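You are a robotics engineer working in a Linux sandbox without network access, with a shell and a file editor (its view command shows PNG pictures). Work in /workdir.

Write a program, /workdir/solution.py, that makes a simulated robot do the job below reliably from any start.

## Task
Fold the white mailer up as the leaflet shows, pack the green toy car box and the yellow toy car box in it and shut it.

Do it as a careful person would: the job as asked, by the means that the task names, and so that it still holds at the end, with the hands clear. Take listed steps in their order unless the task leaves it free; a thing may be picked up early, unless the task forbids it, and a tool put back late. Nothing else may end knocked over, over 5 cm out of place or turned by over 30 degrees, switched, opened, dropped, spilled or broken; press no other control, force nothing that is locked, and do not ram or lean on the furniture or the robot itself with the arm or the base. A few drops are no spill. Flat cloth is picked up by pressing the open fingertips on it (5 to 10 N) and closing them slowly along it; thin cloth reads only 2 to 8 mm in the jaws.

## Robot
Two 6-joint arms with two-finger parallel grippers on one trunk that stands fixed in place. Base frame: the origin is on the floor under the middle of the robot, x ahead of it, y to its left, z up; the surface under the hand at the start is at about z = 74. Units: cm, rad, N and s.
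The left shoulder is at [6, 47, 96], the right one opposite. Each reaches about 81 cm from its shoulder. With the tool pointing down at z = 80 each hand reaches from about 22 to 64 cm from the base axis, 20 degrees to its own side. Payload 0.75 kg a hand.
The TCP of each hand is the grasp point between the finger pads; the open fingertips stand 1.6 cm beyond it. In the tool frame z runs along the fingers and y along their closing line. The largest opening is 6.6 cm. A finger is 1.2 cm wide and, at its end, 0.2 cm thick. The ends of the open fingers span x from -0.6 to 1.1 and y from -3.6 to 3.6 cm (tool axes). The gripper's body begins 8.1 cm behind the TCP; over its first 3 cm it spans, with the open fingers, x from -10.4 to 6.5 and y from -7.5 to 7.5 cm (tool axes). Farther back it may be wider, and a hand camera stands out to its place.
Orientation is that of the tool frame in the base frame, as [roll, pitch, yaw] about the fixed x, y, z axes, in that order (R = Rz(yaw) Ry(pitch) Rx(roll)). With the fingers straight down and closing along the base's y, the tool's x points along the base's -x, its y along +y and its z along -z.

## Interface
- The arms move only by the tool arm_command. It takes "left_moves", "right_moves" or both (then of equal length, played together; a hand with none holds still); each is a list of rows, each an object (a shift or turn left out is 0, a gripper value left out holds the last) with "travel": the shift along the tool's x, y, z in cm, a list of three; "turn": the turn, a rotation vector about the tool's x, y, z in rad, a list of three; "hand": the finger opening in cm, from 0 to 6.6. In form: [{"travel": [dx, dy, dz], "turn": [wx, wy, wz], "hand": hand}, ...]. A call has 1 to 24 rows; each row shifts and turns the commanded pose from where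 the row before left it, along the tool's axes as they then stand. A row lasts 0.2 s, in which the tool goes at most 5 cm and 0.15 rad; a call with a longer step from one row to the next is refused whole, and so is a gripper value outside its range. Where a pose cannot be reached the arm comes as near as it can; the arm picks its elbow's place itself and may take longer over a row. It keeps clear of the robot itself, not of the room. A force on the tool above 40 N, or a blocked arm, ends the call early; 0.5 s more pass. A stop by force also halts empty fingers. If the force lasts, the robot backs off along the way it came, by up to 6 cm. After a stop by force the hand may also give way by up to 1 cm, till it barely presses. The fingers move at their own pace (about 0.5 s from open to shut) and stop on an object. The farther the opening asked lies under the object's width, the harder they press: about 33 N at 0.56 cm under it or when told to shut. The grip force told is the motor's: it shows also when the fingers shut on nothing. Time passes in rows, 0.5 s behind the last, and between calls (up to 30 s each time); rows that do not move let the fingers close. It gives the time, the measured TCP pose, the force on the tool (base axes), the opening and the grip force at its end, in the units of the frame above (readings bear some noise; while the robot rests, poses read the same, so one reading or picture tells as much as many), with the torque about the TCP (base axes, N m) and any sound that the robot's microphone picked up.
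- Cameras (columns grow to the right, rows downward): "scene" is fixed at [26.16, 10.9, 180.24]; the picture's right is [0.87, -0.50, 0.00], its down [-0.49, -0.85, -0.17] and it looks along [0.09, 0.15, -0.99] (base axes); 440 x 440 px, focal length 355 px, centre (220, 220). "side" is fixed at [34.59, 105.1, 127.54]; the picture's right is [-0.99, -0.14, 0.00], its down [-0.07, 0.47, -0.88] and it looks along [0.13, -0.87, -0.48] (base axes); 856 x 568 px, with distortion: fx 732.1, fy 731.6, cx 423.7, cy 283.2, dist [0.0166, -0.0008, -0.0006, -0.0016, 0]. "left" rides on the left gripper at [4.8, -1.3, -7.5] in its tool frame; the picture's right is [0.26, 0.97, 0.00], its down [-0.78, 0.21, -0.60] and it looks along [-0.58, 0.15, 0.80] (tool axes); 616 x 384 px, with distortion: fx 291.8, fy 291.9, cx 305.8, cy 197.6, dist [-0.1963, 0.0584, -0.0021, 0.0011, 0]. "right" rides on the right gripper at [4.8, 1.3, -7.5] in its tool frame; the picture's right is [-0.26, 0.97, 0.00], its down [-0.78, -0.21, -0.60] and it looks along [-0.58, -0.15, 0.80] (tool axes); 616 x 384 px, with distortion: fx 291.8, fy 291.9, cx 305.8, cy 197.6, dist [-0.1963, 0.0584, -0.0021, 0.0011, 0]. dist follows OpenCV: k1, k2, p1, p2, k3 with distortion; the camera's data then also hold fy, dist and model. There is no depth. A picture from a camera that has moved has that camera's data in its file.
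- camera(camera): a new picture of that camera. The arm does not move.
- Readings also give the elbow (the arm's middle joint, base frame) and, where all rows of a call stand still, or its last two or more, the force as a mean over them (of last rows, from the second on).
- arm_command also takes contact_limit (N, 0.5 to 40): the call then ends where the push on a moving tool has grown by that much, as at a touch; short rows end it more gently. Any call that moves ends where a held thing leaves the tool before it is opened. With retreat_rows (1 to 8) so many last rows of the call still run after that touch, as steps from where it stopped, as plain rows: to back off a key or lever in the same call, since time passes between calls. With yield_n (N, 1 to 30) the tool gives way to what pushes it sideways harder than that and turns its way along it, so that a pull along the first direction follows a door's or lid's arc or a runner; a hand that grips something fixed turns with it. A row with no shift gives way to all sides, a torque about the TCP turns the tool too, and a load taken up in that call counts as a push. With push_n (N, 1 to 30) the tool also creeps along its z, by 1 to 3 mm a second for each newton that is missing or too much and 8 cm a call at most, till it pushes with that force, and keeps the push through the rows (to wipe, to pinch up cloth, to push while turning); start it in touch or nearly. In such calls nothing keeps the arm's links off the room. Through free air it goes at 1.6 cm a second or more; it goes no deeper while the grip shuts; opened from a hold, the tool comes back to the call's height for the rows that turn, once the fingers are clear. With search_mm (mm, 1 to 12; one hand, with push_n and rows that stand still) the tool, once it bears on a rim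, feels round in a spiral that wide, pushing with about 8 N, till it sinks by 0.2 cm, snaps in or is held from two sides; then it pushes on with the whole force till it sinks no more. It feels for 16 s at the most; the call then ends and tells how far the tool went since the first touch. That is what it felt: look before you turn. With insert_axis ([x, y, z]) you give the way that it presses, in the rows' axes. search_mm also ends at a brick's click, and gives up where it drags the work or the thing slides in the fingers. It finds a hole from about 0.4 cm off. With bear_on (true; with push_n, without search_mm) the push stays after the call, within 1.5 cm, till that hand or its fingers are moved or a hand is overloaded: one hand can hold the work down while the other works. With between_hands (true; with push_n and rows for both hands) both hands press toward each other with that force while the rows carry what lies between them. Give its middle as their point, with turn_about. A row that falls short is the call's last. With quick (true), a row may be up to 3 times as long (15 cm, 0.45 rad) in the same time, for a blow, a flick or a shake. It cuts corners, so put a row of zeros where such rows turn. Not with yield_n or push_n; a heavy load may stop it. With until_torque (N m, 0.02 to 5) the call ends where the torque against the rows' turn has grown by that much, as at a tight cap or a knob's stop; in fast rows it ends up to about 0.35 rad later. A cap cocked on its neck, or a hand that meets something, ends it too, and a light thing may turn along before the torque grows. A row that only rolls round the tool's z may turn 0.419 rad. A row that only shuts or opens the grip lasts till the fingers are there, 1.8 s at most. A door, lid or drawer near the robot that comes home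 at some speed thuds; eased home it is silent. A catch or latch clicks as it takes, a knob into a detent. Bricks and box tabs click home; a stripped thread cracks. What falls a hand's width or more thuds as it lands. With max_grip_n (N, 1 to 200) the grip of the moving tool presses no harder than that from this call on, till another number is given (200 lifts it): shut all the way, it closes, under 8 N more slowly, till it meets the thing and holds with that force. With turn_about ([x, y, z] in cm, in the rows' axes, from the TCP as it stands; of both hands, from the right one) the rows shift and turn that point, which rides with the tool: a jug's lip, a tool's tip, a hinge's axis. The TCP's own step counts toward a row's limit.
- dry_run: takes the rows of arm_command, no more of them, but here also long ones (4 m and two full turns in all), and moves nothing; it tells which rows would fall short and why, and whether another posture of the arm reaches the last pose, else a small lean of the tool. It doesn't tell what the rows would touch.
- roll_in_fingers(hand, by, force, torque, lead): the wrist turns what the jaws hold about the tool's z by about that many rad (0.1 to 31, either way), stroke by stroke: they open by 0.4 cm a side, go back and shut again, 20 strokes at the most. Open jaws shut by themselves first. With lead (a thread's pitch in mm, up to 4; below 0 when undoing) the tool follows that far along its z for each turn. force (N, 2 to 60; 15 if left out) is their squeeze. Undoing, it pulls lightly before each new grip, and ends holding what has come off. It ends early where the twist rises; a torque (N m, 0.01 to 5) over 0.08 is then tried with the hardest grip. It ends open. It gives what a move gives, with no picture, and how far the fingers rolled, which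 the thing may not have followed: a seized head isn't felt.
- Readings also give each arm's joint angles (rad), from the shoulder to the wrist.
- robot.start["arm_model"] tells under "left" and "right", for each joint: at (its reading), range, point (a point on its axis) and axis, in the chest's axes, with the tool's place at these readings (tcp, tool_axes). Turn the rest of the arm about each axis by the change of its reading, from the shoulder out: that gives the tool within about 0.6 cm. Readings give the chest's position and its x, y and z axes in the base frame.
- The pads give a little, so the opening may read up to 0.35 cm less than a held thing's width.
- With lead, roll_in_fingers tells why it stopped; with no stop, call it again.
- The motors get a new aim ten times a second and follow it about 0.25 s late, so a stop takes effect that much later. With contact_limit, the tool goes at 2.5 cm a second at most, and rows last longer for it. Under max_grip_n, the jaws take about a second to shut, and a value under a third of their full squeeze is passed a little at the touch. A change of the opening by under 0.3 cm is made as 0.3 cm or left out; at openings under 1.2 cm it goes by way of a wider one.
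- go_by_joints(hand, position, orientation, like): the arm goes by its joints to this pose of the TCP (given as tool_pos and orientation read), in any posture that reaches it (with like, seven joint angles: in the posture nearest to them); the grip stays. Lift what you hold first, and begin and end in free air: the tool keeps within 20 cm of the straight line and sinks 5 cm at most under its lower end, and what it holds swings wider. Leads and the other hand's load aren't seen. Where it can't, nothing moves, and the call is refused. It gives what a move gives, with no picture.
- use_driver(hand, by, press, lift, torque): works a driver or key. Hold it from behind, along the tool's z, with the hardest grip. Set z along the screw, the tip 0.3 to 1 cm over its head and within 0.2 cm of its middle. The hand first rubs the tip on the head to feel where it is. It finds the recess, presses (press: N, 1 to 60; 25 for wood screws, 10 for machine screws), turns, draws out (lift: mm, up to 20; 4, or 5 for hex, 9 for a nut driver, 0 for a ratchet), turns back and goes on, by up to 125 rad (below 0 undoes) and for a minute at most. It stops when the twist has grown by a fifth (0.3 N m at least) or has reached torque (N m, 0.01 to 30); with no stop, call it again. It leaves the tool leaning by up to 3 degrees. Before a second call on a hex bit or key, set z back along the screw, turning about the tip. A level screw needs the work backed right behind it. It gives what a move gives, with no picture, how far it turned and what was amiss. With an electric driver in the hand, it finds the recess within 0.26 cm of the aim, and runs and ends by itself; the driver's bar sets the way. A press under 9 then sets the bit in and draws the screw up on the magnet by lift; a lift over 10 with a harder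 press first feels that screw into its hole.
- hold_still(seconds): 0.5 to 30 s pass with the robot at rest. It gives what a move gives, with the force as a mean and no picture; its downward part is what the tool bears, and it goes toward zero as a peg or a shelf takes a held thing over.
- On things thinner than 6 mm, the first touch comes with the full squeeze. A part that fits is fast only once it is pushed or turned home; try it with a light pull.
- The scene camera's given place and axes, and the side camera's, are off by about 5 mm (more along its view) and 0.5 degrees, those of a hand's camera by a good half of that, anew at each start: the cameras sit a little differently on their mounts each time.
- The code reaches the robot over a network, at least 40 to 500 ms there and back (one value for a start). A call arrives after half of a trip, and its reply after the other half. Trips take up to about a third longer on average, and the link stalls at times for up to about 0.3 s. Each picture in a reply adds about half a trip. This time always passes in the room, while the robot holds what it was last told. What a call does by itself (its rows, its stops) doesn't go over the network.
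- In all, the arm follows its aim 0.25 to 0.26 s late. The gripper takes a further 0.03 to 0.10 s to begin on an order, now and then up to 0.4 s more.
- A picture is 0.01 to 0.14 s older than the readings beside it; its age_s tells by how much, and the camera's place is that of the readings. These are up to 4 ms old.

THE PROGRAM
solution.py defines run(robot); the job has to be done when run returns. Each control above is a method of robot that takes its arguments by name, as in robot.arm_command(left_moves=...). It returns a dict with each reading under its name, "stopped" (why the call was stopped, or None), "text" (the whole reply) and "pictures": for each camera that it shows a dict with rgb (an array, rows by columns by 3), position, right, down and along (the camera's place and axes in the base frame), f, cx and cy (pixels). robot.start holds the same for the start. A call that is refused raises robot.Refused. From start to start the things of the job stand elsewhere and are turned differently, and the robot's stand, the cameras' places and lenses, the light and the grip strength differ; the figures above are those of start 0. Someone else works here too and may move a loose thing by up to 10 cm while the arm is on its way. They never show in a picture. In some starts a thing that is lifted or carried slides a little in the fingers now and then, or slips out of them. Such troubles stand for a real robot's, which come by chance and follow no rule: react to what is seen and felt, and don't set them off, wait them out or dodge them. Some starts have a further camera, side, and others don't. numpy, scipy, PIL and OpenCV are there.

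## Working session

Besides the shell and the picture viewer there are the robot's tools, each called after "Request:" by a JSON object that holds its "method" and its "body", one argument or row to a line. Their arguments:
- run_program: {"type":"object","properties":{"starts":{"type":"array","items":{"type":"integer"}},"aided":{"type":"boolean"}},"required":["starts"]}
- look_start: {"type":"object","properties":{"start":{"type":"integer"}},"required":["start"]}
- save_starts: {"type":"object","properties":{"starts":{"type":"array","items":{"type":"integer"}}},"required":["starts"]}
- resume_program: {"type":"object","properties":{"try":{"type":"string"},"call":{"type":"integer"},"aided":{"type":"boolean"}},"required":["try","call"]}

Start 0 reads:
t: 0.0
left_tool_pos: [33.0, 47.22, 103.48]
left_orientation: [3.14, -0.019, -3.14]
left_contact_force: [-0.1, 0.6, -0.1]
left_moment: [0.03, -0.02, -0.02]
left_width: 6.6
left_gripper_force: 0.1
left_joint angles: [-0.007, -0.276, 0.0, 1.948, -0.002, 1.489, -0.005]
left_elbow: [3.48, 47.0, 126.5]
right_tool_pos: [28.64, 0.38, 99.1]
right_orientation: [-3.121, -0.012, -3.129]
right_contact_force: [0.2, -1.1, -0.1]
right_moment: [0.02, -0.05, 0.02]
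right_width: 6.6
right_gripper_force: 0.0
right_joint angles: [1.124, 0.663, 0.0, 0.805, 0.002, 1.698, 1.112]
right_elbow: [16.01, -26.12, 115.99]
chest position: [-0.01, 0.01, 96.0]
chest axes: [[1.0, 0.0004, 0.0], [-0.0004, 1.0, 0.0], [0.0, 0.0, 1.0]]
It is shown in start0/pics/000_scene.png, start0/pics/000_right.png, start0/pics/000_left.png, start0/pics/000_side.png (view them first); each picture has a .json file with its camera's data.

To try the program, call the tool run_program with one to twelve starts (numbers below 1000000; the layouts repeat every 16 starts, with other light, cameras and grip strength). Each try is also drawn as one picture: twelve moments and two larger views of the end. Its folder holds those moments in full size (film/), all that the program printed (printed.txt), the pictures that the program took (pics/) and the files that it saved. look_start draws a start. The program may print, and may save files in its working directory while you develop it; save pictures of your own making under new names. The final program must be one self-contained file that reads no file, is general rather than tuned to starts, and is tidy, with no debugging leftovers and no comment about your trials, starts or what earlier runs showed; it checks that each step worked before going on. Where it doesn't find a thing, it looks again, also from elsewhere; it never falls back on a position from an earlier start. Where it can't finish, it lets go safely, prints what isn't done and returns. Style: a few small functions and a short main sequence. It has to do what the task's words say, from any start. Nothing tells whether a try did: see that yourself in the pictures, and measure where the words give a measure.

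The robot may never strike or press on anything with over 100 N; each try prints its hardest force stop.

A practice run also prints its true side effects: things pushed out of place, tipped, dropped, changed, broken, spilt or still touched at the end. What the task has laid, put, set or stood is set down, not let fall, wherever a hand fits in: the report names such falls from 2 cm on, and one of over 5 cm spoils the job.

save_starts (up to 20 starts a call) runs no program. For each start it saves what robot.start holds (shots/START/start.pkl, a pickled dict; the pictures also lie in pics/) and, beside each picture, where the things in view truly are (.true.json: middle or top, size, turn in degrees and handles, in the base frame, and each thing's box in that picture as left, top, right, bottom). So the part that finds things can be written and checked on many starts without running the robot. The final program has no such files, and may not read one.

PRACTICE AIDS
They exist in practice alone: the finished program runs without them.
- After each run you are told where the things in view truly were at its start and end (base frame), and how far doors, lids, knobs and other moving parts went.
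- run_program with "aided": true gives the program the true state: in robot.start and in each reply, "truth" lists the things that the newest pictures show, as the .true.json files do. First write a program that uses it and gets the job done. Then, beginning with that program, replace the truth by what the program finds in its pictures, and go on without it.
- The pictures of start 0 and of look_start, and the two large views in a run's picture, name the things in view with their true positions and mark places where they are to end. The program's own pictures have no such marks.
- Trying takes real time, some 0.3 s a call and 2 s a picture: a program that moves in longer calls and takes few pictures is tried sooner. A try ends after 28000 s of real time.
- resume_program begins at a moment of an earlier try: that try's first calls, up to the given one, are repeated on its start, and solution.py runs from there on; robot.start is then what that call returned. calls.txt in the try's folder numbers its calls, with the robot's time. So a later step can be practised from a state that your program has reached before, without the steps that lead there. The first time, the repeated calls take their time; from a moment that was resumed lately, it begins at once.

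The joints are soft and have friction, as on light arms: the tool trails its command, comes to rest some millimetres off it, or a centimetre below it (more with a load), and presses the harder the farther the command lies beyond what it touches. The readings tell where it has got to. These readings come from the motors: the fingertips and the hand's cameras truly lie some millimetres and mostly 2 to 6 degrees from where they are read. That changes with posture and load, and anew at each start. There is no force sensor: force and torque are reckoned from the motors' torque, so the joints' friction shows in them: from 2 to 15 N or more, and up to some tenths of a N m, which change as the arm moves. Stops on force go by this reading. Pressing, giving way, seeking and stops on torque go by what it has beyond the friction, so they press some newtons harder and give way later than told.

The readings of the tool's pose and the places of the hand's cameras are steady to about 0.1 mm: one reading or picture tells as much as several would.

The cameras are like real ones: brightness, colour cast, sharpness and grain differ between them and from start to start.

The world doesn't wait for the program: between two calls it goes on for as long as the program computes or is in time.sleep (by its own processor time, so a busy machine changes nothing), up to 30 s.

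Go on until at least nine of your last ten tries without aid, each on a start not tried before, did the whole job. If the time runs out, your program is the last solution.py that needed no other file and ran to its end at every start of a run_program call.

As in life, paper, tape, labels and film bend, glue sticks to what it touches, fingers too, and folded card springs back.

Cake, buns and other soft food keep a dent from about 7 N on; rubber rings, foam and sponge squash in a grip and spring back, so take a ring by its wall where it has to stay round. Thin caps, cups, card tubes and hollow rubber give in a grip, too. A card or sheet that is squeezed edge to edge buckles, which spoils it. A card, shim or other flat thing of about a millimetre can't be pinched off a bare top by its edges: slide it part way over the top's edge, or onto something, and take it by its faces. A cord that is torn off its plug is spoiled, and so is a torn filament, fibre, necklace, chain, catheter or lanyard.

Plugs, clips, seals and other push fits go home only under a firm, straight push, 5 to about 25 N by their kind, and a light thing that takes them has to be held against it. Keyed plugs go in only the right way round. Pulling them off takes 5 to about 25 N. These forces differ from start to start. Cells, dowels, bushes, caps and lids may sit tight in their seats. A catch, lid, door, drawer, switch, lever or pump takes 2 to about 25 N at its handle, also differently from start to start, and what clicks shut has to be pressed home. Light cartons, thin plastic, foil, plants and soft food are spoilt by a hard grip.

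```bash
cd /workdir; ls -laR . | head -50; cat start0/pics/*.json; nproc; free -g; python3 -c "import cv2, scipy, numpy; print(cv2.__version__, scipy.__version__, numpy.__version__)"; python3 --version; pip list 2>/dev/null
```

```text
.:
total 16
drwxr-xr-x  4 agent agent 4096 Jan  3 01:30 .
drwxr-xr-x 22 root  root  4096 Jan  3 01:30 ..
drwxr-xr-x  2 agent agent 4096 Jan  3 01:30 pics
drwxr-xr-x  3 agent agent 4096 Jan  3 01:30 start0

./pics:
total 8
drwxr-xr-x 2 agent agent 4096 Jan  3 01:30 .
drwxr-xr-x 4 agent agent 4096 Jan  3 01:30 ..

./start0:
total 12
drwxr-xr-x 3 agent agent 4096 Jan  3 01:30 .
drwxr-xr-x 4 agent agent 4096 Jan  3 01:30 ..
drwxr-xr-x 2 agent agent 4096 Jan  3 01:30 pics

./start0/pics:
total 1788
drwxr-xr-x 2 agent agent   4096 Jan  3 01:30 .
drwxr-xr-x 3 agent agent   4096 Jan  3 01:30 ..
-rw-r--r-- 1 agent agent    272 Jan  1  1970 000_left.json
-rw-r--r-- 1 agent agent 407127 Jan  1  1970 000_left.png
-rw-r--r-- 1 agent agent    274 Jan  1  1970 000_right.json
-rw-r--r-- 1 agent agent 363689 Jan  1  1970 000_right.png
-rw-r--r-- 1 agent agent    193 Jan  1  1970 000_scene.json
-rw-r--r-- 1 agent agent 300295 Jan  1  1970 000_scene.png
-rw-r--r-- 1 agent agent    275 Jan  1  1970 000_side.json
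-rw-r--r-- 1 agent agent 725838 Jan  1  1970 000_side.png
{"position": [28.29, 45.83, 111.02], "right": [-0.258, 0.9662, 0.0063], "down": [0.7867, 0.2063, 0.582], "along": [0.5609, 0.155, -0.8132], "f": 291.8, "cx": 305.8, "cy": 197.6, "fy": 291.9, "dist": [-0.1963, 0.0584, -0.0021, 0.0011, 0], "model": "radial", "age_s": 0.029}{"position": [23.81, 1.83, 106.57], "right": [0.2433, 0.9697, -0.0243], "down": [0.7854, -0.1822, 0.5916], "along": [0.5692, -0.163, -0.8059], "f": 291.8, "cx": 305.8, "cy": 197.6, "fy": 291.9, "dist": [-0.1963, 0.0584, -0.0021, 0.0011, 0], "model": "radial", "age_s": 0.05}{"position": [26.16, 10.9, 180.24], "right": [0.8652, -0.5015, 0.0], "down": [-0.494, -0.8522, -0.1722], "along": [0.0864, 0.149, -0.9851], "f": 355.1, "cx": 220.0, "cy": 220.0, "age_s": 0.127}{"position": [34.59, 105.1, 127.54], "right": [-0.9897, -0.1434, 0.0], "down": [-0.0687, 0.474, -0.8778], "along": [0.1258, -0.8688, -0.479], "f": 732.1, "cx": 423.7, "cy": 283.2, "fy": 731.6, "dist": [0.0166, -0.0008, -0.0006, -0.0016, 0], "model": "radial", "age_s": 0.105}2
               total        used        free      shared  buff/cache   available
Mem:               3           0           3           0           0           3
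Swap:              0           0           0
4.12.0 1.16.1 2.3.5
Python 3.13.15
```

View /workdir/start0/pics/000_scene.png

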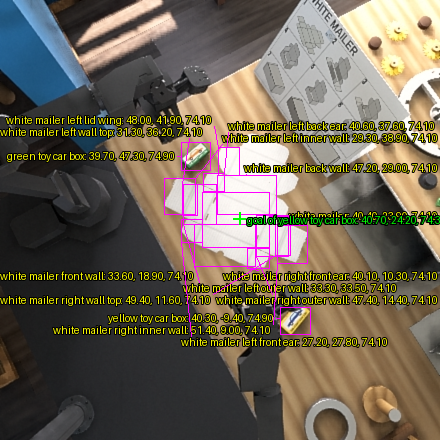

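View /workdir/start0/pics/000_right.png

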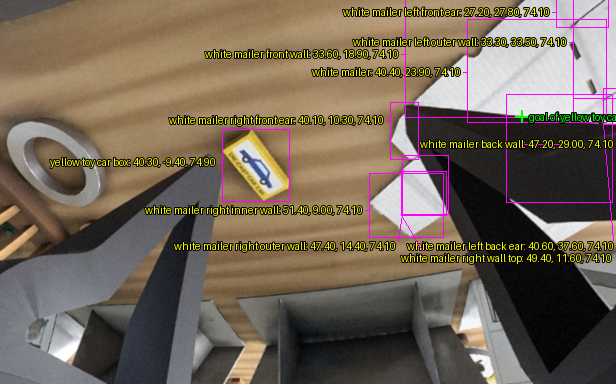

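View /workdir/start0/pics/000_left.png

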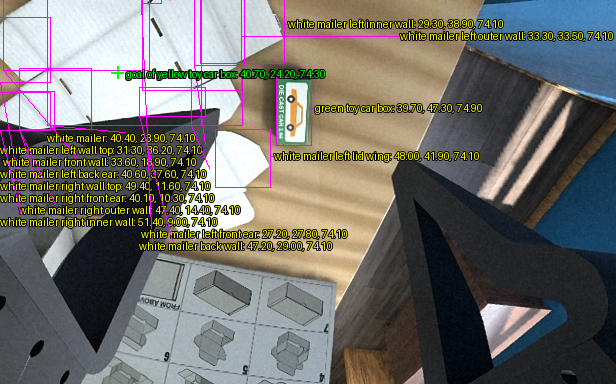

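View /workdir/start0/pics/000_side.png

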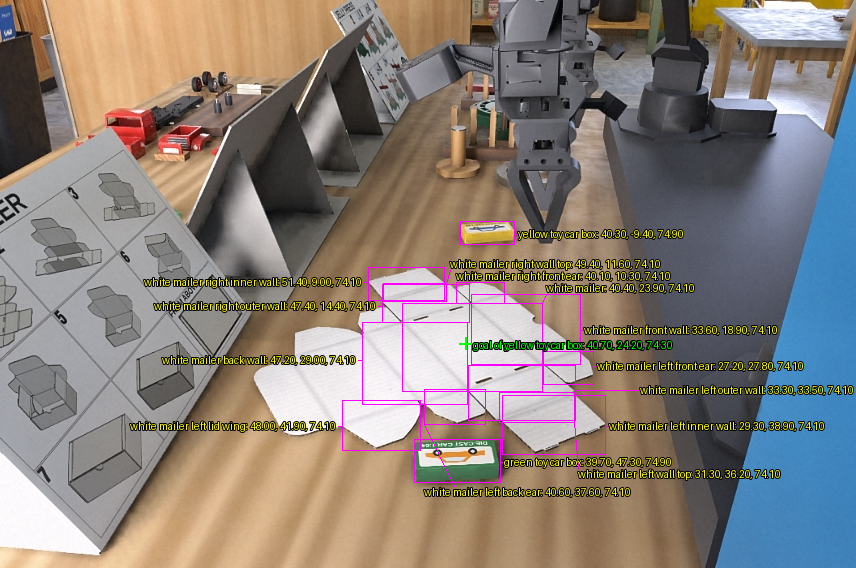

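Request:
{"method": "save_starts", "body": {
  "starts": [0,1,2,3,4,5,6,7,8,9,10,11,12,13,14,15]
}}

```text
shots/0: start.pkl, pics/000_scene.true.json, pics/000_right.true.json, pics/000_left.true.json, pics/000_side.true.json
shots/1: start.pkl, pics/000_scene.true.json, pics/000_right.true.json, pics/000_left.true.json, pics/000_side.true.json
shots/2: start.pkl, pics/000_scene.true.json, pics/000_right.true.json, pics/000_left.true.json, pics/000_side.true.json
shots/3: start.pkl, pics/000_scene.true.json, pics/000_right.true.json, pics/000_left.true.json, pics/000_side.true.json
shots/4: start.pkl, pics/000_scene.true.json, pics/000_right.true.json, pics/000_left.true.json, pics/000_side.true.json
shots/5: start.pkl, pics/000_scene.true.json, pics/000_right.true.json, pics/000_left.true.json, pics/000_side.true.json
shots/6: start.pkl, pics/000_scene.true.json, pics/000_right.true.json, pics/000_left.true.json, pics/000_side.true.json
shots/7: start.pkl, pics/000_scene.true.json, pics/000_right.true.json, pics/000_left.true.json, pics/000_side.true.json
shots/8: start.pkl, pics/000_scene.true.json, pics/000_right.true.json, pics/000_left.true.json, pics/000_side.true.json
shots/9: start.pkl, pics/000_scene.true.json, pics/000_right.true.json, pics/000_left.true.json, pics/000_side.true.json
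shots/10: start.pkl, pics/000_scene.true.json, pics/000_right.true.json, pics/000_left.true.json, pics/000_side.true.json
shots/11: start.pkl, pics/000_scene.true.json, pics/000_right.true.json, pics/000_left.true.json, pics/000_side.true.json
shots/12: start.pkl, pics/000_scene.true.json, pics/000_right.true.json, pics/000_left.true.json, pics/000_side.true.json
shots/13: start.pkl, pics/000_scene.true.json, pics/000_right.true.json, pics/000_left.true.json, pics/000_side.true.json
shots/14: start.pkl, pics/000_scene.true.json, pics/000_right.true.json, pics/000_left.true.json, pics/000_side.true.json
shots/15: start.pkl, pics/000_scene.true.json, pics/000_right.true.json, pics/000_left.true.json, pics/000_side.true.json
```

```bash
cd /workdir; ls shots/0 shots/0/pics; cat shots/0/pics/000_scene.true.json; echo; python3 -c "
import pickle
d=pickle.load(open('shots/0/start.pkl','rb'))
for k,v in d.items():
    if k=='pictures':
        for c,p in v.items(): print(c,{a:(b if a!='rgb' else b.shape) for a,b in p.items()})
    else: print(k,repr(v))
"
```

```text
shots/0:
pics
start.pkl

shots/0/pics:
000_left.json
000_left.png
000_left.true.json
000_right.json
000_right.png
000_right.true.json
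000_scene.json
000_scene.png
000_scene.true.json
000_side.json
000_side.png
000_side.true.json
{"time_s": 0.0, "things": [{"name": "white mailer", "centre": [40.4, 23.9, 74.1], "size": [17.6, 10.8, 0.3], "yaw": -54.0, "tilt": 0, "foot_top_z": [74.0, 74.3], "box": [202, 192, 269, 247]}, {"name": "green toy car box", "centre": [39.7, 47.3, 74.9], "size": [8.5, 4.0, 1.8], "yaw": 12.0, "tilt": 0, "foot_top_z": [74.0, 75.8], "box": [181, 142, 210, 170]}, {"name": "white mailer inside", "top": [40.7, 24.2, 74.3], "size": [13.2, 8.1], "yaw": -54.0}, {"name": "yellow toy car box", "centre": [40.3, -9.4, 74.9], "size": [8.5, 4.0, 1.8], "yaw": 19.0, "tilt": 0, "foot_top_z": [74.0, 75.8], "box": [280, 307, 310, 334]}, {"name": "white mailer right front ear", "centre": [40.1, 10.3, 74.1], "handles": [[41.5, 9.0, 74.1]], "moves": "turns", "axis": [-0.8, -0.59, 0.0], "pivot": [38.5, 12.1, 74.1], "now": -0.0, "shut_open": [90.0, 0.0], "box": [247, 248, 269, 268]}, {"name": "white mailer left inner wall", "centre": [29.3, 38.9, 74.1], "handles": [[28.0, 40.7, 74.1]], "moves": "turns", "axis": [0.8, 0.59, 0.0], "pivot": [31.1, 36.5, 74.1], "now": 0.0, "shut_open": [90.0, 0.0], "box": [164, 178, 195, 214]}, {"name": "white mailer left wall top", "centre": [31.3, 36.2, 74.1], "moves": "turns", "axis": [0.8, 0.59, 0.0], "pivot": [31.5, 36.0, 74.1], "now": 0.0, "shut_open": [90.0, 0.0], "box": [182, 184, 197, 215]}, {"name": "white mailer front wall", "centre": [33.6, 18.9, 74.1], "moves": "turns", "axis": [-0.59, 0.8, 0.0], "pivot": [36.0, 20.7, 74.1], "now": 0.0, "shut_open": [90.0, 0.0], "box": [194, 224, 255, 266]}, {"name": "white mailer left back ear", "centre": [40.6, 37.6, 74.1], "handles": [[39.2, 38.9, 74.1]], "moves": "turns", "axis": [0.8, 0.59, 0.0], "pivot": [42.2, 35.8, 74.1],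 "now": 0.0, "shut_open": [90.0, 0.0], "box": [203, 173, 224, 191]}, {"name": "white mailer left outer wall", "centre": [33.3, 33.5, 74.1], "moves": "turns", "axis": [0.8, 0.59, 0.0], "pivot": [35.1, 31.1, 74.1], "now": -0.0, "shut_open": [90.0, 0.0], "box": [183, 184, 216, 224]}, {"name": "white mailer left lid wing", "centre": [48.0, 41.9, 74.1], "handles": [[47.5, 44.3, 74.1]], "moves": "turns", "axis": [0.8, 0.59, 0.0], "pivot": [49.1, 40.0, 74.1], "now": 0.0, "shut_open": [90.0, 0.0], "box": [218, 147, 239, 175]}, {"name": "white mailer right outer wall", "centre": [47.4, 14.4, 74.1], "moves": "turns", "axis": [-0.8, -0.59, 0.0], "pivot": [45.6, 16.8, 74.1], "now": -0.0, "shut_open": [90.0, 0.0], "box": [256, 215, 288, 256]}, {"name": "white mailer right wall top", "centre": [49.4, 11.6, 74.1], "moves": "turns", "axis": [-0.8, -0.59, 0.0], "pivot": [49.2, 11.9, 74.1], "now": 0.0, "shut_open": [90.0, 0.0], "box": [275, 224, 290, 255]}, {"name": "white mailer right inner wall", "centre": [51.4, 9.0, 74.1], "handles": [[52.7, 7.2, 74.1]], "moves": "turns", "axis": [-0.8, -0.59, 0.0], "pivot": [49.6, 11.4, 74.1], "now": 0.0, "shut_open": [90.0, 0.0], "box": [277, 225, 307, 263]}, {"name": "white mailer left front ear", "centre": [27.2, 27.8, 74.1], "handles": [[26.5, 29.5, 74.1]], "moves": "turns", "axis": [0.8, 0.59, 0.0], "pivot": [28.5, 25.7, 74.1], "now": -0.0, "shut_open": [90.0, 0.0], "box": [181, 219, 202, 242]}, {"name": "white mailer back wall", "centre": [47.2, 29.0, 74.1], "moves": "turns", "axis": [0.59, -0.8, 0.0], "pivot": [44.7, 27.2, 74.1], "now": -0.0, "shut_open": [90.0, 0.0], "box": [217, 175, 276, 214]}]}
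stopped None
text 't: 0.0\nleft_tool_pos: [33.0, 47.22, 103.48]\nleft_orientation: [3.14, -0.019, -3.14]\nleft_contact_force: [-0.1, 0.6, -0.1]\nleft_moment: [0.03, -0.02, -0.02]\nleft_width: 6.6\nleft_gripper_force: 0.1\nleft_joint angles: [-0.007, -0.276, 0.0, 1.948, -0.002, 1.489, -0.005]\nleft_elbow: [3.48, 47.0, 126.5]\nright_tool_pos: [28.64, 0.38, 99.1]\nright_orientation: [-3.121, -0.012, -3.129]\nright_contact_force: [0.2, -1.1, -0.1]\nright_moment: [0.02, -0.05, 0.02]\nright_width: 6.6\nright_gripper_force: 0.0\nright_joint angles: [1.124, 0.663, 0.0, 0.805, 0.002, 1.698, 1.112]\nright_elbow: [16.01, -26.12, 115.99]\nchest position: [-0.01, 0.01, 96.0]\nchest axes: [[1.0, 0.0004, 0.0], [-0.0004, 1.0, 0.0], [0.0, 0.0, 1.0]]'
t 0.0
left_tool_pos [33.0, 47.22, 103.48]
left_orientation [3.14, -0.019, -3.14]
left_contact_force [-0.1, 0.6, -0.1]
left_moment [0.03, -0.02, -0.02]
left_width 6.6
left_gripper_force 0.1
left_joint angles [-0.007, -0.276, 0.0, 1.948, -0.002, 1.489, -0.005]
left_elbow [3.48, 47.0, 126.5]
right_tool_pos [28.64, 0.38, 99.1]
right_orientation [-3.121, -0.012, -3.129]
right_contact_force [0.2, -1.1, -0.1]
right_moment [0.02, -0.05, 0.02]
right_width 6.6
right_gripper_force 0.0
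right_joint angles [1.124, 0.663, 0.0, 0.805, 0.002, 1.698, 1.112]
right_elbow [16.01, -26.12, 115.99]
chest position [-0.01, 0.01, 96.0]
chest axes [[1.0, 0.0004, 0.0], [-0.0004, 1.0, 0.0], [0.0, 0.0, 1.0]]
scene {'position': array([ 26.16,  10.9 , 180.24]), 'right': array([ 0.8652, -0.5015,  0.    ]), 'down': array([-0.494 , -0.8522, -0.1722]), 'along': array([ 0.0864,  0.149 , -0.9851]), 'f': 355.1, 'cx': 220.0, 'cy': 220.0, 'age_s': 0.127, 'rgb': (440, 440, 3)}
right {'position': array([ 23.81,   1.83, 106.57]), 'right': array([ 0.2433,  0.9697, -0.0243]), 'down': array([ 0.7854, -0.1822,  0.5916]), 'along': array([ 0.5692, -0.163 , -0.8059]), 'f': 291.8, 'cx': 305.8, 'cy': 197.6, 'fy': 291.9, 'dist': array([-0.1963,  0.0584, -0.0021,  0.0011,  0.    ]), 'model': 'radial', 'age_s': 0.05, 'rgb': (384, 616, 3)}
left {'position': array([ 28.29,  45.83, 111.02]), 'right': array([-0.258 ,  0.9662,  0.0063]), 'down': array([0.7867, 0.2063, 0.582 ]), 'along': array([ 0.5609,  0.155 , -0.8132]), 'f': 291.8, 'cx': 305.8, 'cy': 197.6, 'fy': 291.9, 'dist': array([-0.1963,  0.0584, -0.0021,  0.0011,  0.    ]), 'model': 'radial', 'age_s': 0.029, 'rgb': (384, 616, 3)}
side {'position': array([ 34.59, 105.1 , 127.54]), 'right': array([-0.9897, -0.1434,  0.    ]), 'down': array([-0.0687,  0.474 , -0.8778]), 'along': array([ 0.1258, -0.8688, -0.479 ]), 'f': 732.1, 'cx': 423.7, 'cy': 283.2, 'fy': 731.6, 'dist': array([ 0.0166, -0.0008, -0.0006, -0.0016,  0.    ]), 'model': 'radial', 'age_s': 0.105, 'rgb': (568, 856, 3)}
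arm_model {'left': {'at': [-0.00646, -0.27611, 0.0, 1.94814, -0.00175, 1.48911, -0.00593], 'range': [[-3.05433, 3.05433], [-1.81514, 1.22173], [0.0, 0.0], [0.03491, 3.10669], [-3.05433, 3.05433], [-1.8326, 2.19911], [-3.05433, 3.05433]], 'point': [[6.0, 47.0, -4.8], [6.0, 47.0, 0.0], [6.0, 47.0, 0.0], [3.55, 46.98, 30.49], [23.45, 47.11, 28.47], [33.4, 47.18, 27.45], [33.19, 47.2, 16.98]], 'axis': [[0.0, 0.0, -1.0], [-0.0065, 1.0, 0.0], [0.0, 0.0, 0.0], [-0.0065, 1.0, 0.0], [-0.9949, -0.0065, 0.1011], [-0.0063, 1.0, 0.0018], [0.0196, -0.0017, 0.9998]], 'slides': [False, False, False, False, False, False, False], 'tcp': [33.01, 47.21, 7.48], 'tool_axes': [[-0.9998, -0.0012, 0.0188], [-0.0012, 1.0, 0.0017], [-0.0188, 0.0017, -0.9998]]}, 'right': {'at': [1.12452, 0.6634, 0.0, 0.80425, 0.00175, 1.6989, 1.11247], 'range': [[-3.05433, 3.05433], [-1.81514, 1.22173], [0.0, 0.0], [0.03491, 3.10669], [-3.05433, 3.05433], [-1.8326, 2.19911], [-3.05433, 3.05433]], 'point': [[6.0, -47.0, -4.81], [6.0, -47.0, 0.0], [6.0, -47.0, 0.0], [16.0, -26.1, 19.97], [24.59, -8.16, 22.03], [28.88, 0.81, 23.07], [28.75, 0.59, 12.59]], 'axis': [[0.0, 0.0, 1.0], [-0.902, 0.4316, 0.0], [0.0, 0.0, 0.0], [-0.902, 0.4316, 0.0], [0.4293, 0.8972, 0.1031], [-0.9021, 0.4315, 0.0017], [-0.0122, -0.0216, -0.9997]], 'slides': [False, False, False, False, False, False, False], 'tcp': [28.64, 0.38, 3.1], 'tool_axes': [[-0.9999, -0.0113, 0.0117], [-0.0116, 0.9997, -0.0215], [-0.0114, -0.0216, -0.9997]]}}
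```

View /workdir/shots/0/pics/000_side.png

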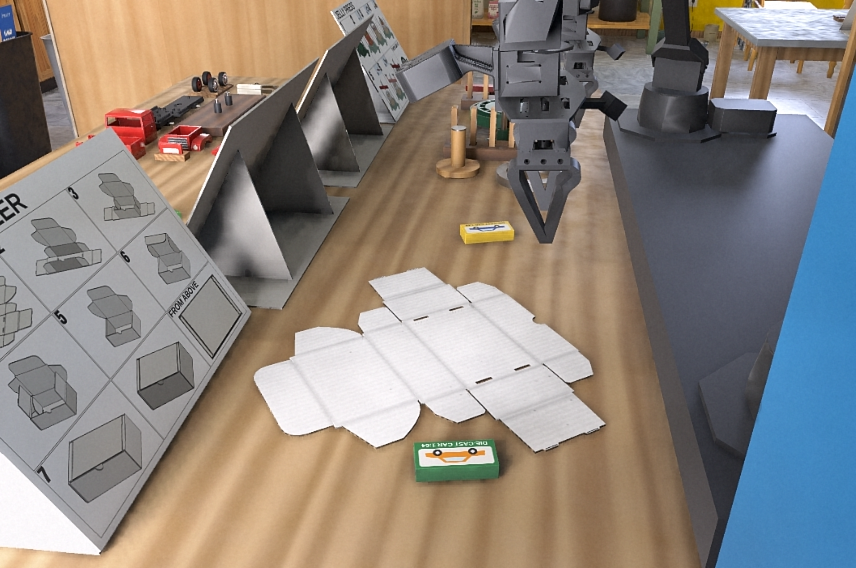

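```bash
cd /workdir; mkdir -p view; python3 -c "
import pickle, json, numpy as np, cv2, glob
ims=[]
for s in range(16):
    d=pickle.load(open(f'shots/{s}/start.pkl','rb'))
    print(s,[k for k in d if isinstance(d[k],dict)], d['left_tool_pos'],d['right_tool_pos'],d['chest position'], d['scene']['position'], d['scene']['f'], d['scene']['rgb'].shape, d['side']['position'] if 'side' in d else None)
    th={}
    for f in glob.glob(f'shots/{s}/pics/*.true.json'):
        for t in json.load(open(f))['things']: th[t['name']]=t
    for n,t in th.items():
        if 'moves' not in t: print('    ',n,{k:v for k,v in t.items() if k not in('name','box')})
    ims.append(d['scene']['rgb'])
for k in range(4):
    I=[cv2.resize(i,(660,660),interpolation=cv2.INTER_CUBIC) for i in ims[4*k:4*k+4]]
    cv2.imwrite(f'view/scenes{k}.png',np.vstack([np.hstack(I[:2]),np.hstack(I[2:])])[...,::-1])
"
```

```text
Traceback (most recent call last):
  File "<string>", line 6, in <module>
    print(s,[k for k in d if isinstance(d[k],dict)], d['left_tool_pos'],d['right_tool_pos'],d['chest position'], d['scene']['position'], d['scene']['f'], d['scene']['rgb'].shape, d['side']['position'] if 'side' in d else None)
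                                                                                                                 ~^^^^^^^^^
KeyError: 'scene'
```

```bash
cd /workdir; mkdir -p view; python3 -c "
import pickle, json, numpy as np, cv2, glob
ims=[]
for s in range(16):
    d=pickle.load(open(f'shots/{s}/start.pkl','rb'))
    P=d['pictures']
    print(s,list(P), d['left_tool_pos'],d['right_tool_pos'],d['chest position'], P['scene']['position'], P['scene']['f'], P['scene']['rgb'].shape, P['side']['position'] if 'side' in P else None)
    th={}
    for f in glob.glob(f'shots/{s}/pics/*.true.json'):
        for t in json.load(open(f))['things']: th[t['name']]=t
    for n,t in th.items():
        if 'moves' not in t: print('    ',n,{k:v for k,v in t.items() if k not in('name','box')})
    ims.append(P['scene']['rgb'])
for k in range(4):
    I=[cv2.resize(i,(660,660),interpolation=cv2.INTER_CUBIC) for i in ims[4*k:4*k+4]]
    cv2.imwrite(f'view/scenes{k}.png',np.vstack([np.hstack(I[:2]),np.hstack(I[2:])])[...,::-1])
"
```

```text
0 ['scene', 'right', 'left', 'side'] [33.0, 47.22, 103.48] [28.64, 0.38, 99.1] [-0.01, 0.01, 96.0] [ 26.16  10.9  180.24] 355.1 (440, 440, 3) [ 34.59 105.1  127.54]
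     white mailer {'centre': [40.4, 23.9, 74.1], 'size': [17.6, 10.8, 0.3], 'yaw': -54.0, 'tilt': 0, 'foot_top_z': [74.0, 74.3]}
     green toy car box {'centre': [39.7, 47.3, 74.9], 'size': [8.5, 4.0, 1.8], 'yaw': 12.0, 'tilt': 0, 'foot_top_z': [74.0, 75.8]}
     white mailer inside {'top': [40.7, 24.2, 74.3], 'size': [13.2, 8.1], 'yaw': -54.0}
     yellow toy car box {'centre': [40.3, -9.4, 74.9], 'size': [8.5, 4.0, 1.8], 'yaw': 19.0, 'tilt': 0, 'foot_top_z': [74.0, 75.8]}
1 ['scene', 'right', 'left', 'side'] [29.55, 38.33, 104.67] [28.62, 0.7, 98.22] [-0.0, -0.01, 95.99] [ 24.04  17.77 180.59] 420.8 (440, 440, 3) [ 18.08 -64.03 108.95]
     white mailer {'centre': [35.4, 20.0, 74.1], 'size': [17.6, 10.8, 0.3], 'yaw': -120.0, 'tilt': 0, 'foot_top_z': [74.0, 74.3]}
     green toy car box {'centre': [44.7, 44.7, 74.9], 'size': [8.5, 4.0, 1.8], 'yaw': 2.0, 'tilt': 0, 'foot_top_z': [74.0, 75.8]}
     white mailer inside {'top': [35.7, 19.8, 74.3], 'size': [13.2, 8.1], 'yaw': -120.0}
     yellow toy car box {'centre': [40.4, -9.4, 74.9], 'size': [8.5, 4.0, 1.8], 'yaw': -13.0, 'tilt': 0, 'foot_top_z': [74.0, 75.8]}
2 ['scene', 'right', 'left', 'side'] [37.62, 46.25, 107.27] [28.58, 1.7, 97.38] [-0.0, -0.01, 96.0] [ 20.16  11.39 184.2 ] 453.2 (440, 440, 3) [ 33.57 114.92 106.13]
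     white mailer {'centre': [37.0, 20.6, 74.1], 'size': [17.6, 10.8, 0.3], 'yaw': -117.0, 'tilt': 0, 'foot_top_z': [74.0, 74.3]}
     green toy car box {'centre': [27.5, 44.4, 74.9], 'size': [8.5, 4.0, 1.8], 'yaw': 25.0, 'tilt': 0, 'foot_top_z': [74.0, 75.8]}
     white mailer inside {'top': [37.3, 20.4, 74.3], 'size': [13.2, 8.1], 'yaw': -117.0}
     yellow toy car box {'centre': [40.1, -10.9, 74.9], 'size': [8.5, 4.0, 1.8], 'yaw': -9.0, 'tilt': 0, 'foot_top_z': [74.0, 75.8]}
3 ['scene', 'right', 'left', 'side'] [31.14, 48.43, 104.4] [28.31, 3.87, 96.66] [0.0, 0.02, 96.0] [ 13.65   7.69 178.49] 409.8 (440, 440, 3) [107.93  67.42 127.58]
     white mailer {'centre': [33.5, 20.8, 74.1], 'size': [17.6, 10.8, 0.3], 'yaw': -52.0, 'tilt': 0, 'foot_top_z': [74.0, 74.3]}
     green toy car box {'centre': [32.5, 44.2, 74.9], 'size': [8.5, 4.0, 1.8], 'yaw': -14.0, 'tilt': 0, 'foot_top_z': [74.0, 75.8]}
     white mailer inside {'top': [33.8, 21.0, 74.3], 'size': [13.2, 8.1], 'yaw': -52.0}
     yellow toy car box {'centre': [51.0, -6.8, 74.9], 'size': [8.5, 4.0, 1.8], 'yaw': -24.0, 'tilt': 0, 'foot_top_z': [74.0, 75.8]}
4 ['scene', 'right', 'left', 'side'] [30.35, 39.13, 105.44] [40.99, -55.86, 96.09] [-0.0, 0.01, 95.99] [-19.31  -7.49 224.79] 473.1 (440, 440, 3) [-35.13 -70.12 135.11]
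     white mailer {'centre': [35.4, 21.0, 74.1], 'size': [17.6, 10.8, 0.3], 'yaw': -115.0, 'tilt': 0, 'foot_top_z': [74.0, 74.3]}
     green toy car box {'centre': [31.1, 41.2, 74.9], 'size': [8.5, 4.0, 1.8], 'yaw': 5.0, 'tilt': 0, 'foot_top_z': [74.0, 75.8]}
     white mailer inside {'top': [35.8, 20.8, 74.3], 'size': [13.2, 8.1], 'yaw': -115.0}
     yellow toy car box {'centre': [46.2, -3.8, 74.9], 'size': [8.5, 4.0, 1.8], 'yaw': 6.0, 'tilt': 0, 'foot_top_z': [74.0, 75.8]}
     oak stave {'centre': [29.5, -51.9, 79.8], 'size': [1.2, 2.4, 10.0], 'yaw': 0.0, 'tilt': 0, 'foot_top_z': [74.8, 84.8]}
     stave rest {'centre': [40.0, -51.9, 75.3], 'size': [25.2, 6.4, 2.6], 'yaw': 0.0, 'tilt': 0, 'foot_top_z': [74.0, 76.6]}
     press plunger {'centre': [48.5, -40.7, 78.7], 'size': [9.2, 9.2, 9.5], 'yaw': -90.0, 'tilt': 0, 'foot_top_z': [74.0, 83.5]}
     basket hoop {'centre': [33.5, -38.5, 74.8], 'size': [14.0, 13.7, 1.7], 'yaw': -90.0, 'tilt': 0, 'foot_top_z': [74.0, 75.7]}
5 ['scene', 'right', 'left', 'side'] [33.82, 38.86, 97.67] [28.33, 3.22, 94.04] [-0.0, 0.01, 96.02] [ 17.93  12.11 179.05] 381.2 (440, 440, 3) [ 40.49 106.18 122.61]
     white mailer {'centre': [39.1, 21.1, 74.1], 'size': [17.6, 10.8, 0.3], 'yaw': -56.0, 'tilt': 0, 'foot_top_z': [74.0, 74.3]}
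     green toy car box {'centre': [35.3, 50.5, 74.9], 'size': [8.5, 4.0, 1.8], 'yaw': -26.0, 'tilt': 0, 'foot_top_z': [74.0, 75.8]}
     white mailer inside {'top': [39.4, 21.3, 74.3], 'size': [13.2, 8.1], 'yaw': -56.0}
     yellow toy car box {'centre': [39.3, -11.0, 74.9], 'size': [8.5, 4.0, 1.8], 'yaw': -13.0, 'tilt': 0, 'foot_top_z': [74.0, 75.8]}
6 ['scene', 'right', 'left', 'side'] [36.3, 44.09, 105.33] [28.55, 1.45, 94.11] [-0.0, 0.0, 95.99] [  3.27  19.9  177.65] 486.5 (440, 440, 3) [ 63.38 -64.23 105.88]
     white mailer {'centre': [34.3, 20.4, 74.1], 'size': [17.6, 10.8, 0.3], 'yaw': -60.0, 'tilt': 0, 'foot_top_z': [74.0, 74.3]}
     green toy car box {'centre': [36.7, 48.3, 74.9], 'size': [8.5, 4.0, 1.8], 'yaw': -34.0, 'tilt': 0, 'foot_top_z': [74.0, 75.8]}
     white mailer inside {'top': [34.7, 20.6, 74.3], 'size': [13.2, 8.1], 'yaw': -60.0}
     yellow toy car box {'centre': [32.1, -6.8, 74.9], 'size': [8.5, 4.0, 1.8], 'yaw': -37.0, 'tilt': 0, 'foot_top_z': [74.0, 75.8]}
7 ['scene', 'right', 'left', 'side'] [36.22, 44.98, 96.91] [28.64, -0.34, 98.68] [-0.0, 0.02, 96.01] [ 15.93   7.44 179.61] 503.2 (440, 440, 3) [ -19.5  -122.04  154.97]
     white mailer {'centre': [36.8, 15.8, 74.1], 'size': [17.6, 10.8, 0.3], 'yaw': -125.0, 'tilt': 0, 'foot_top_z': [74.0, 74.3]}
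     green toy car box {'centre': [31.9, 47.9, 74.9], 'size': [8.5, 4.0, 1.8], 'yaw': 26.0, 'tilt': 0, 'foot_top_z': [74.0, 75.8]}
     white mailer inside {'top': [37.1, 15.6, 74.3], 'size': [13.2, 8.1], 'yaw': -125.0}
     yellow toy car box {'centre': [46.4, -10.4, 74.9], 'size': [8.5, 4.0, 1.8], 'yaw': -20.0, 'tilt': 0, 'foot_top_z': [74.0, 75.8]}
8 ['scene', 'right', 'left', 'side'] [32.29, 43.64, 107.52] [35.02, 0.68, 96.81] [-0.01, 0.01, 96.01] [  2.8   13.38 175.3 ] 431.6 (440, 440, 3) [ 20.97 -62.03 109.39]
     white mailer {'centre': [38.4, 18.1, 74.1], 'size': [17.6, 10.8, 0.3], 'yaw': -68.0, 'tilt': 0, 'foot_top_z': [74.0, 74.3]}
     green toy car box {'centre': [29.3, 42.7, 74.9], 'size': [8.5, 4.0, 1.8], 'yaw': 19.0, 'tilt': 0, 'foot_top_z': [74.0, 75.8]}
     white mailer inside {'top': [38.8, 18.3, 74.3], 'size': [13.2, 8.1], 'yaw': -68.0}
     yellow toy car box {'centre': [33.1, -3.0, 74.9], 'size': [8.5, 4.0, 1.8], 'yaw': -9.0, 'tilt': 0, 'foot_top_z': [74.0, 75.8]}
9 ['scene', 'right', 'left', 'side'] [33.1, 43.83, 99.14] [28.58, -0.06, 94.18] [-0.02, 0.02, 96.01] [ 16.86  21.31 182.28] 438.7 (440, 440, 3) [ 18.52 -63.96 121.78]
     white mailer {'centre': [36.3, 21.0, 74.1], 'size': [17.6, 10.8, 0.3], 'yaw': -75.0, 'tilt': 0, 'foot_top_z': [74.0, 74.3]}
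     green toy car box {'centre': [50.2, 45.0, 74.9], 'size': [8.5, 4.0, 1.8], 'yaw': -1.0, 'tilt': 0, 'foot_top_z': [74.0, 75.8]}
     white mailer inside {'top': [36.7, 21.1, 74.3], 'size': [13.2, 8.1], 'yaw': -75.0}
     yellow toy car box {'centre': [34.0, -10.2, 74.9], 'size': [8.5, 4.0, 1.8], 'yaw': -29.0, 'tilt': 0, 'foot_top_z': [74.0, 75.8]}
10 ['scene', 'right', 'left', 'side'] [42.28, 42.16, 100.23] [28.56, 1.01, 94.12] [0.02, -0.01, 96.01] [ -3.48  20.58 213.97] 604.4 (440, 440, 3) [ 35.75 111.97 117.29]
     white mailer {'centre': [37.6, 20.2, 74.1], 'size': [17.6, 10.8, 0.3], 'yaw': -113.0, 'tilt': 0, 'foot_top_z': [74.0, 74.3]}
     green toy car box {'centre': [31.6, 41.8, 74.9], 'size': [8.5, 4.0, 1.8], 'yaw': -13.0, 'tilt': 0, 'foot_top_z': [74.0, 75.8]}
     white mailer inside {'top': [37.9, 20.1, 74.3], 'size': [13.2, 8.1], 'yaw': -113.0}
     yellow toy car box {'centre': [40.3, -11.3, 74.9], 'size': [8.5, 4.0, 1.8], 'yaw': 17.0, 'tilt': 0, 'foot_top_z': [74.0, 75.8]}
11 ['scene', 'right', 'left', 'side'] [32.71, 37.11, 99.3] [28.38, 3.38, 97.26] [-0.01, 0.0, 96.01] [ 15.89   8.25 178.54] 411.3 (440, 440, 3) [ 34.82 112.53 118.57]
     white mailer {'centre': [32.8, 22.4, 74.1], 'size': [17.6, 10.8, 0.3], 'yaw': -107.0, 'tilt': 0, 'foot_top_z': [74.0, 74.3]}
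     green toy car box {'centre': [50.4, 40.2, 74.9], 'size': [8.5, 4.0, 1.8], 'yaw': -40.0, 'tilt': 0, 'foot_top_z': [74.0, 75.8]}
     white mailer inside {'top': [33.2, 22.3, 74.3], 'size': [13.2, 8.1], 'yaw': -107.0}
     yellow toy car box {'centre': [38.1, -3.4, 74.9], 'size': [8.5, 4.0, 1.8], 'yaw': 28.0, 'tilt': 0, 'foot_top_z': [74.0, 75.8]}
12 ['scene', 'right', 'left', 'side'] [34.69, 34.92, 104.5] [28.67, -1.15, 101.01] [-0.01, 0.02, 95.99] [ 24.49  19.52 181.27] 402.8 (440, 440, 3) [-12.34 -44.9  124.38]
     white mailer {'centre': [35.6, 16.8, 74.1], 'size': [17.6, 10.8, 0.3], 'yaw': -121.0, 'tilt': 0, 'foot_top_z': [74.0, 74.3]}
     green toy car box {'centre': [32.7, 40.5, 74.9], 'size': [8.5, 4.0, 1.8], 'yaw': -11.0, 'tilt': 0, 'foot_top_z': [74.0, 75.8]}
     white mailer inside {'top': [36.0, 16.6, 74.3], 'size': [13.2, 8.1], 'yaw': -121.0}
     yellow toy car box {'centre': [32.9, -7.3, 74.9], 'size': [8.5, 4.0, 1.8], 'yaw': 12.0, 'tilt': 0, 'foot_top_z': [74.0, 75.8]}
13 ['scene', 'right', 'left', 'side'] [34.91, 44.93, 102.57] [28.52, 1.59, 94.17] [0.01, 0.02, 96.01] [  1.51  -1.96 212.94] 604.4 (440, 440, 3) [ 53.56 -69.02 107.56]
     white mailer {'centre': [31.7, 17.0, 74.1], 'size': [17.6, 10.8, 0.3], 'yaw': -64.0, 'tilt': 0, 'foot_top_z': [74.0, 74.3]}
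     green toy car box {'centre': [53.3, 45.3, 74.9], 'size': [8.5, 4.0, 1.8], 'yaw': 10.0, 'tilt': 0, 'foot_top_z': [74.0, 75.8]}
     white mailer inside {'top': [32.0, 17.2, 74.3], 'size': [13.2, 8.1], 'yaw': -64.0}
     yellow toy car box {'centre': [48.5, -9.2, 74.9], 'size': [8.5, 4.0, 1.8], 'yaw': -28.0, 'tilt': 0, 'foot_top_z': [74.0, 75.8]}
14 ['scene', 'right', 'left', 'side'] [43.0, 36.5, 106.9] [34.92, -3.34, 98.35] [-0.0, 0.01, 96.0] [  9.28  13.19 217.08] 604.4 (440, 440, 3) [-21.66 -41.46 127.51]
     white mailer {'centre': [32.3, 14.4, 74.1], 'size': [17.6, 10.8, 0.3], 'yaw': -96.0, 'tilt': 0, 'foot_top_z': [74.0, 74.3]}
     green toy car box {'centre': [49.6, 42.4, 74.9], 'size': [8.5, 4.0, 1.8], 'yaw': -28.0, 'tilt': 0, 'foot_top_z': [74.0, 75.8]}
     white mailer inside {'top': [32.7, 14.4, 74.3], 'size': [13.2, 8.1], 'yaw': -96.0}
     yellow toy car box {'centre': [38.9, -11.4, 74.9], 'size': [8.5, 4.0, 1.8], 'yaw': 20.0, 'tilt': 0, 'foot_top_z': [74.0, 75.8]}
15 ['scene', 'right', 'left', 'side'] [34.22, 38.7, 97.78] [28.67, 0.11, 98.89] [-0.0, -0.0, 96.0] [  5.68  -7.64 212.54] 571.5 (440, 440, 3) [ 18.42 -64.79 117.83]
     white mailer {'centre': [33.2, 21.7, 74.1], 'size': [17.6, 10.8, 0.3], 'yaw': -116.0, 'tilt': 0, 'foot_top_z': [74.0, 74.3]}
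     green toy car box {'centre': [27.2, 47.6, 74.9], 'size': [8.5, 4.0, 1.8], 'yaw': 12.0, 'tilt': 0, 'foot_top_z': [74.0, 75.8]}
     white mailer inside {'top': [33.5, 21.5, 74.3], 'size': [13.2, 8.1], 'yaw': -116.0}
     yellow toy car box {'centre': [37.9, -6.8, 74.9], 'size': [8.5, 4.0, 1.8], 'yaw': -40.0, 'tilt': 0, 'foot_top_z': [74.0, 75.8]}
```

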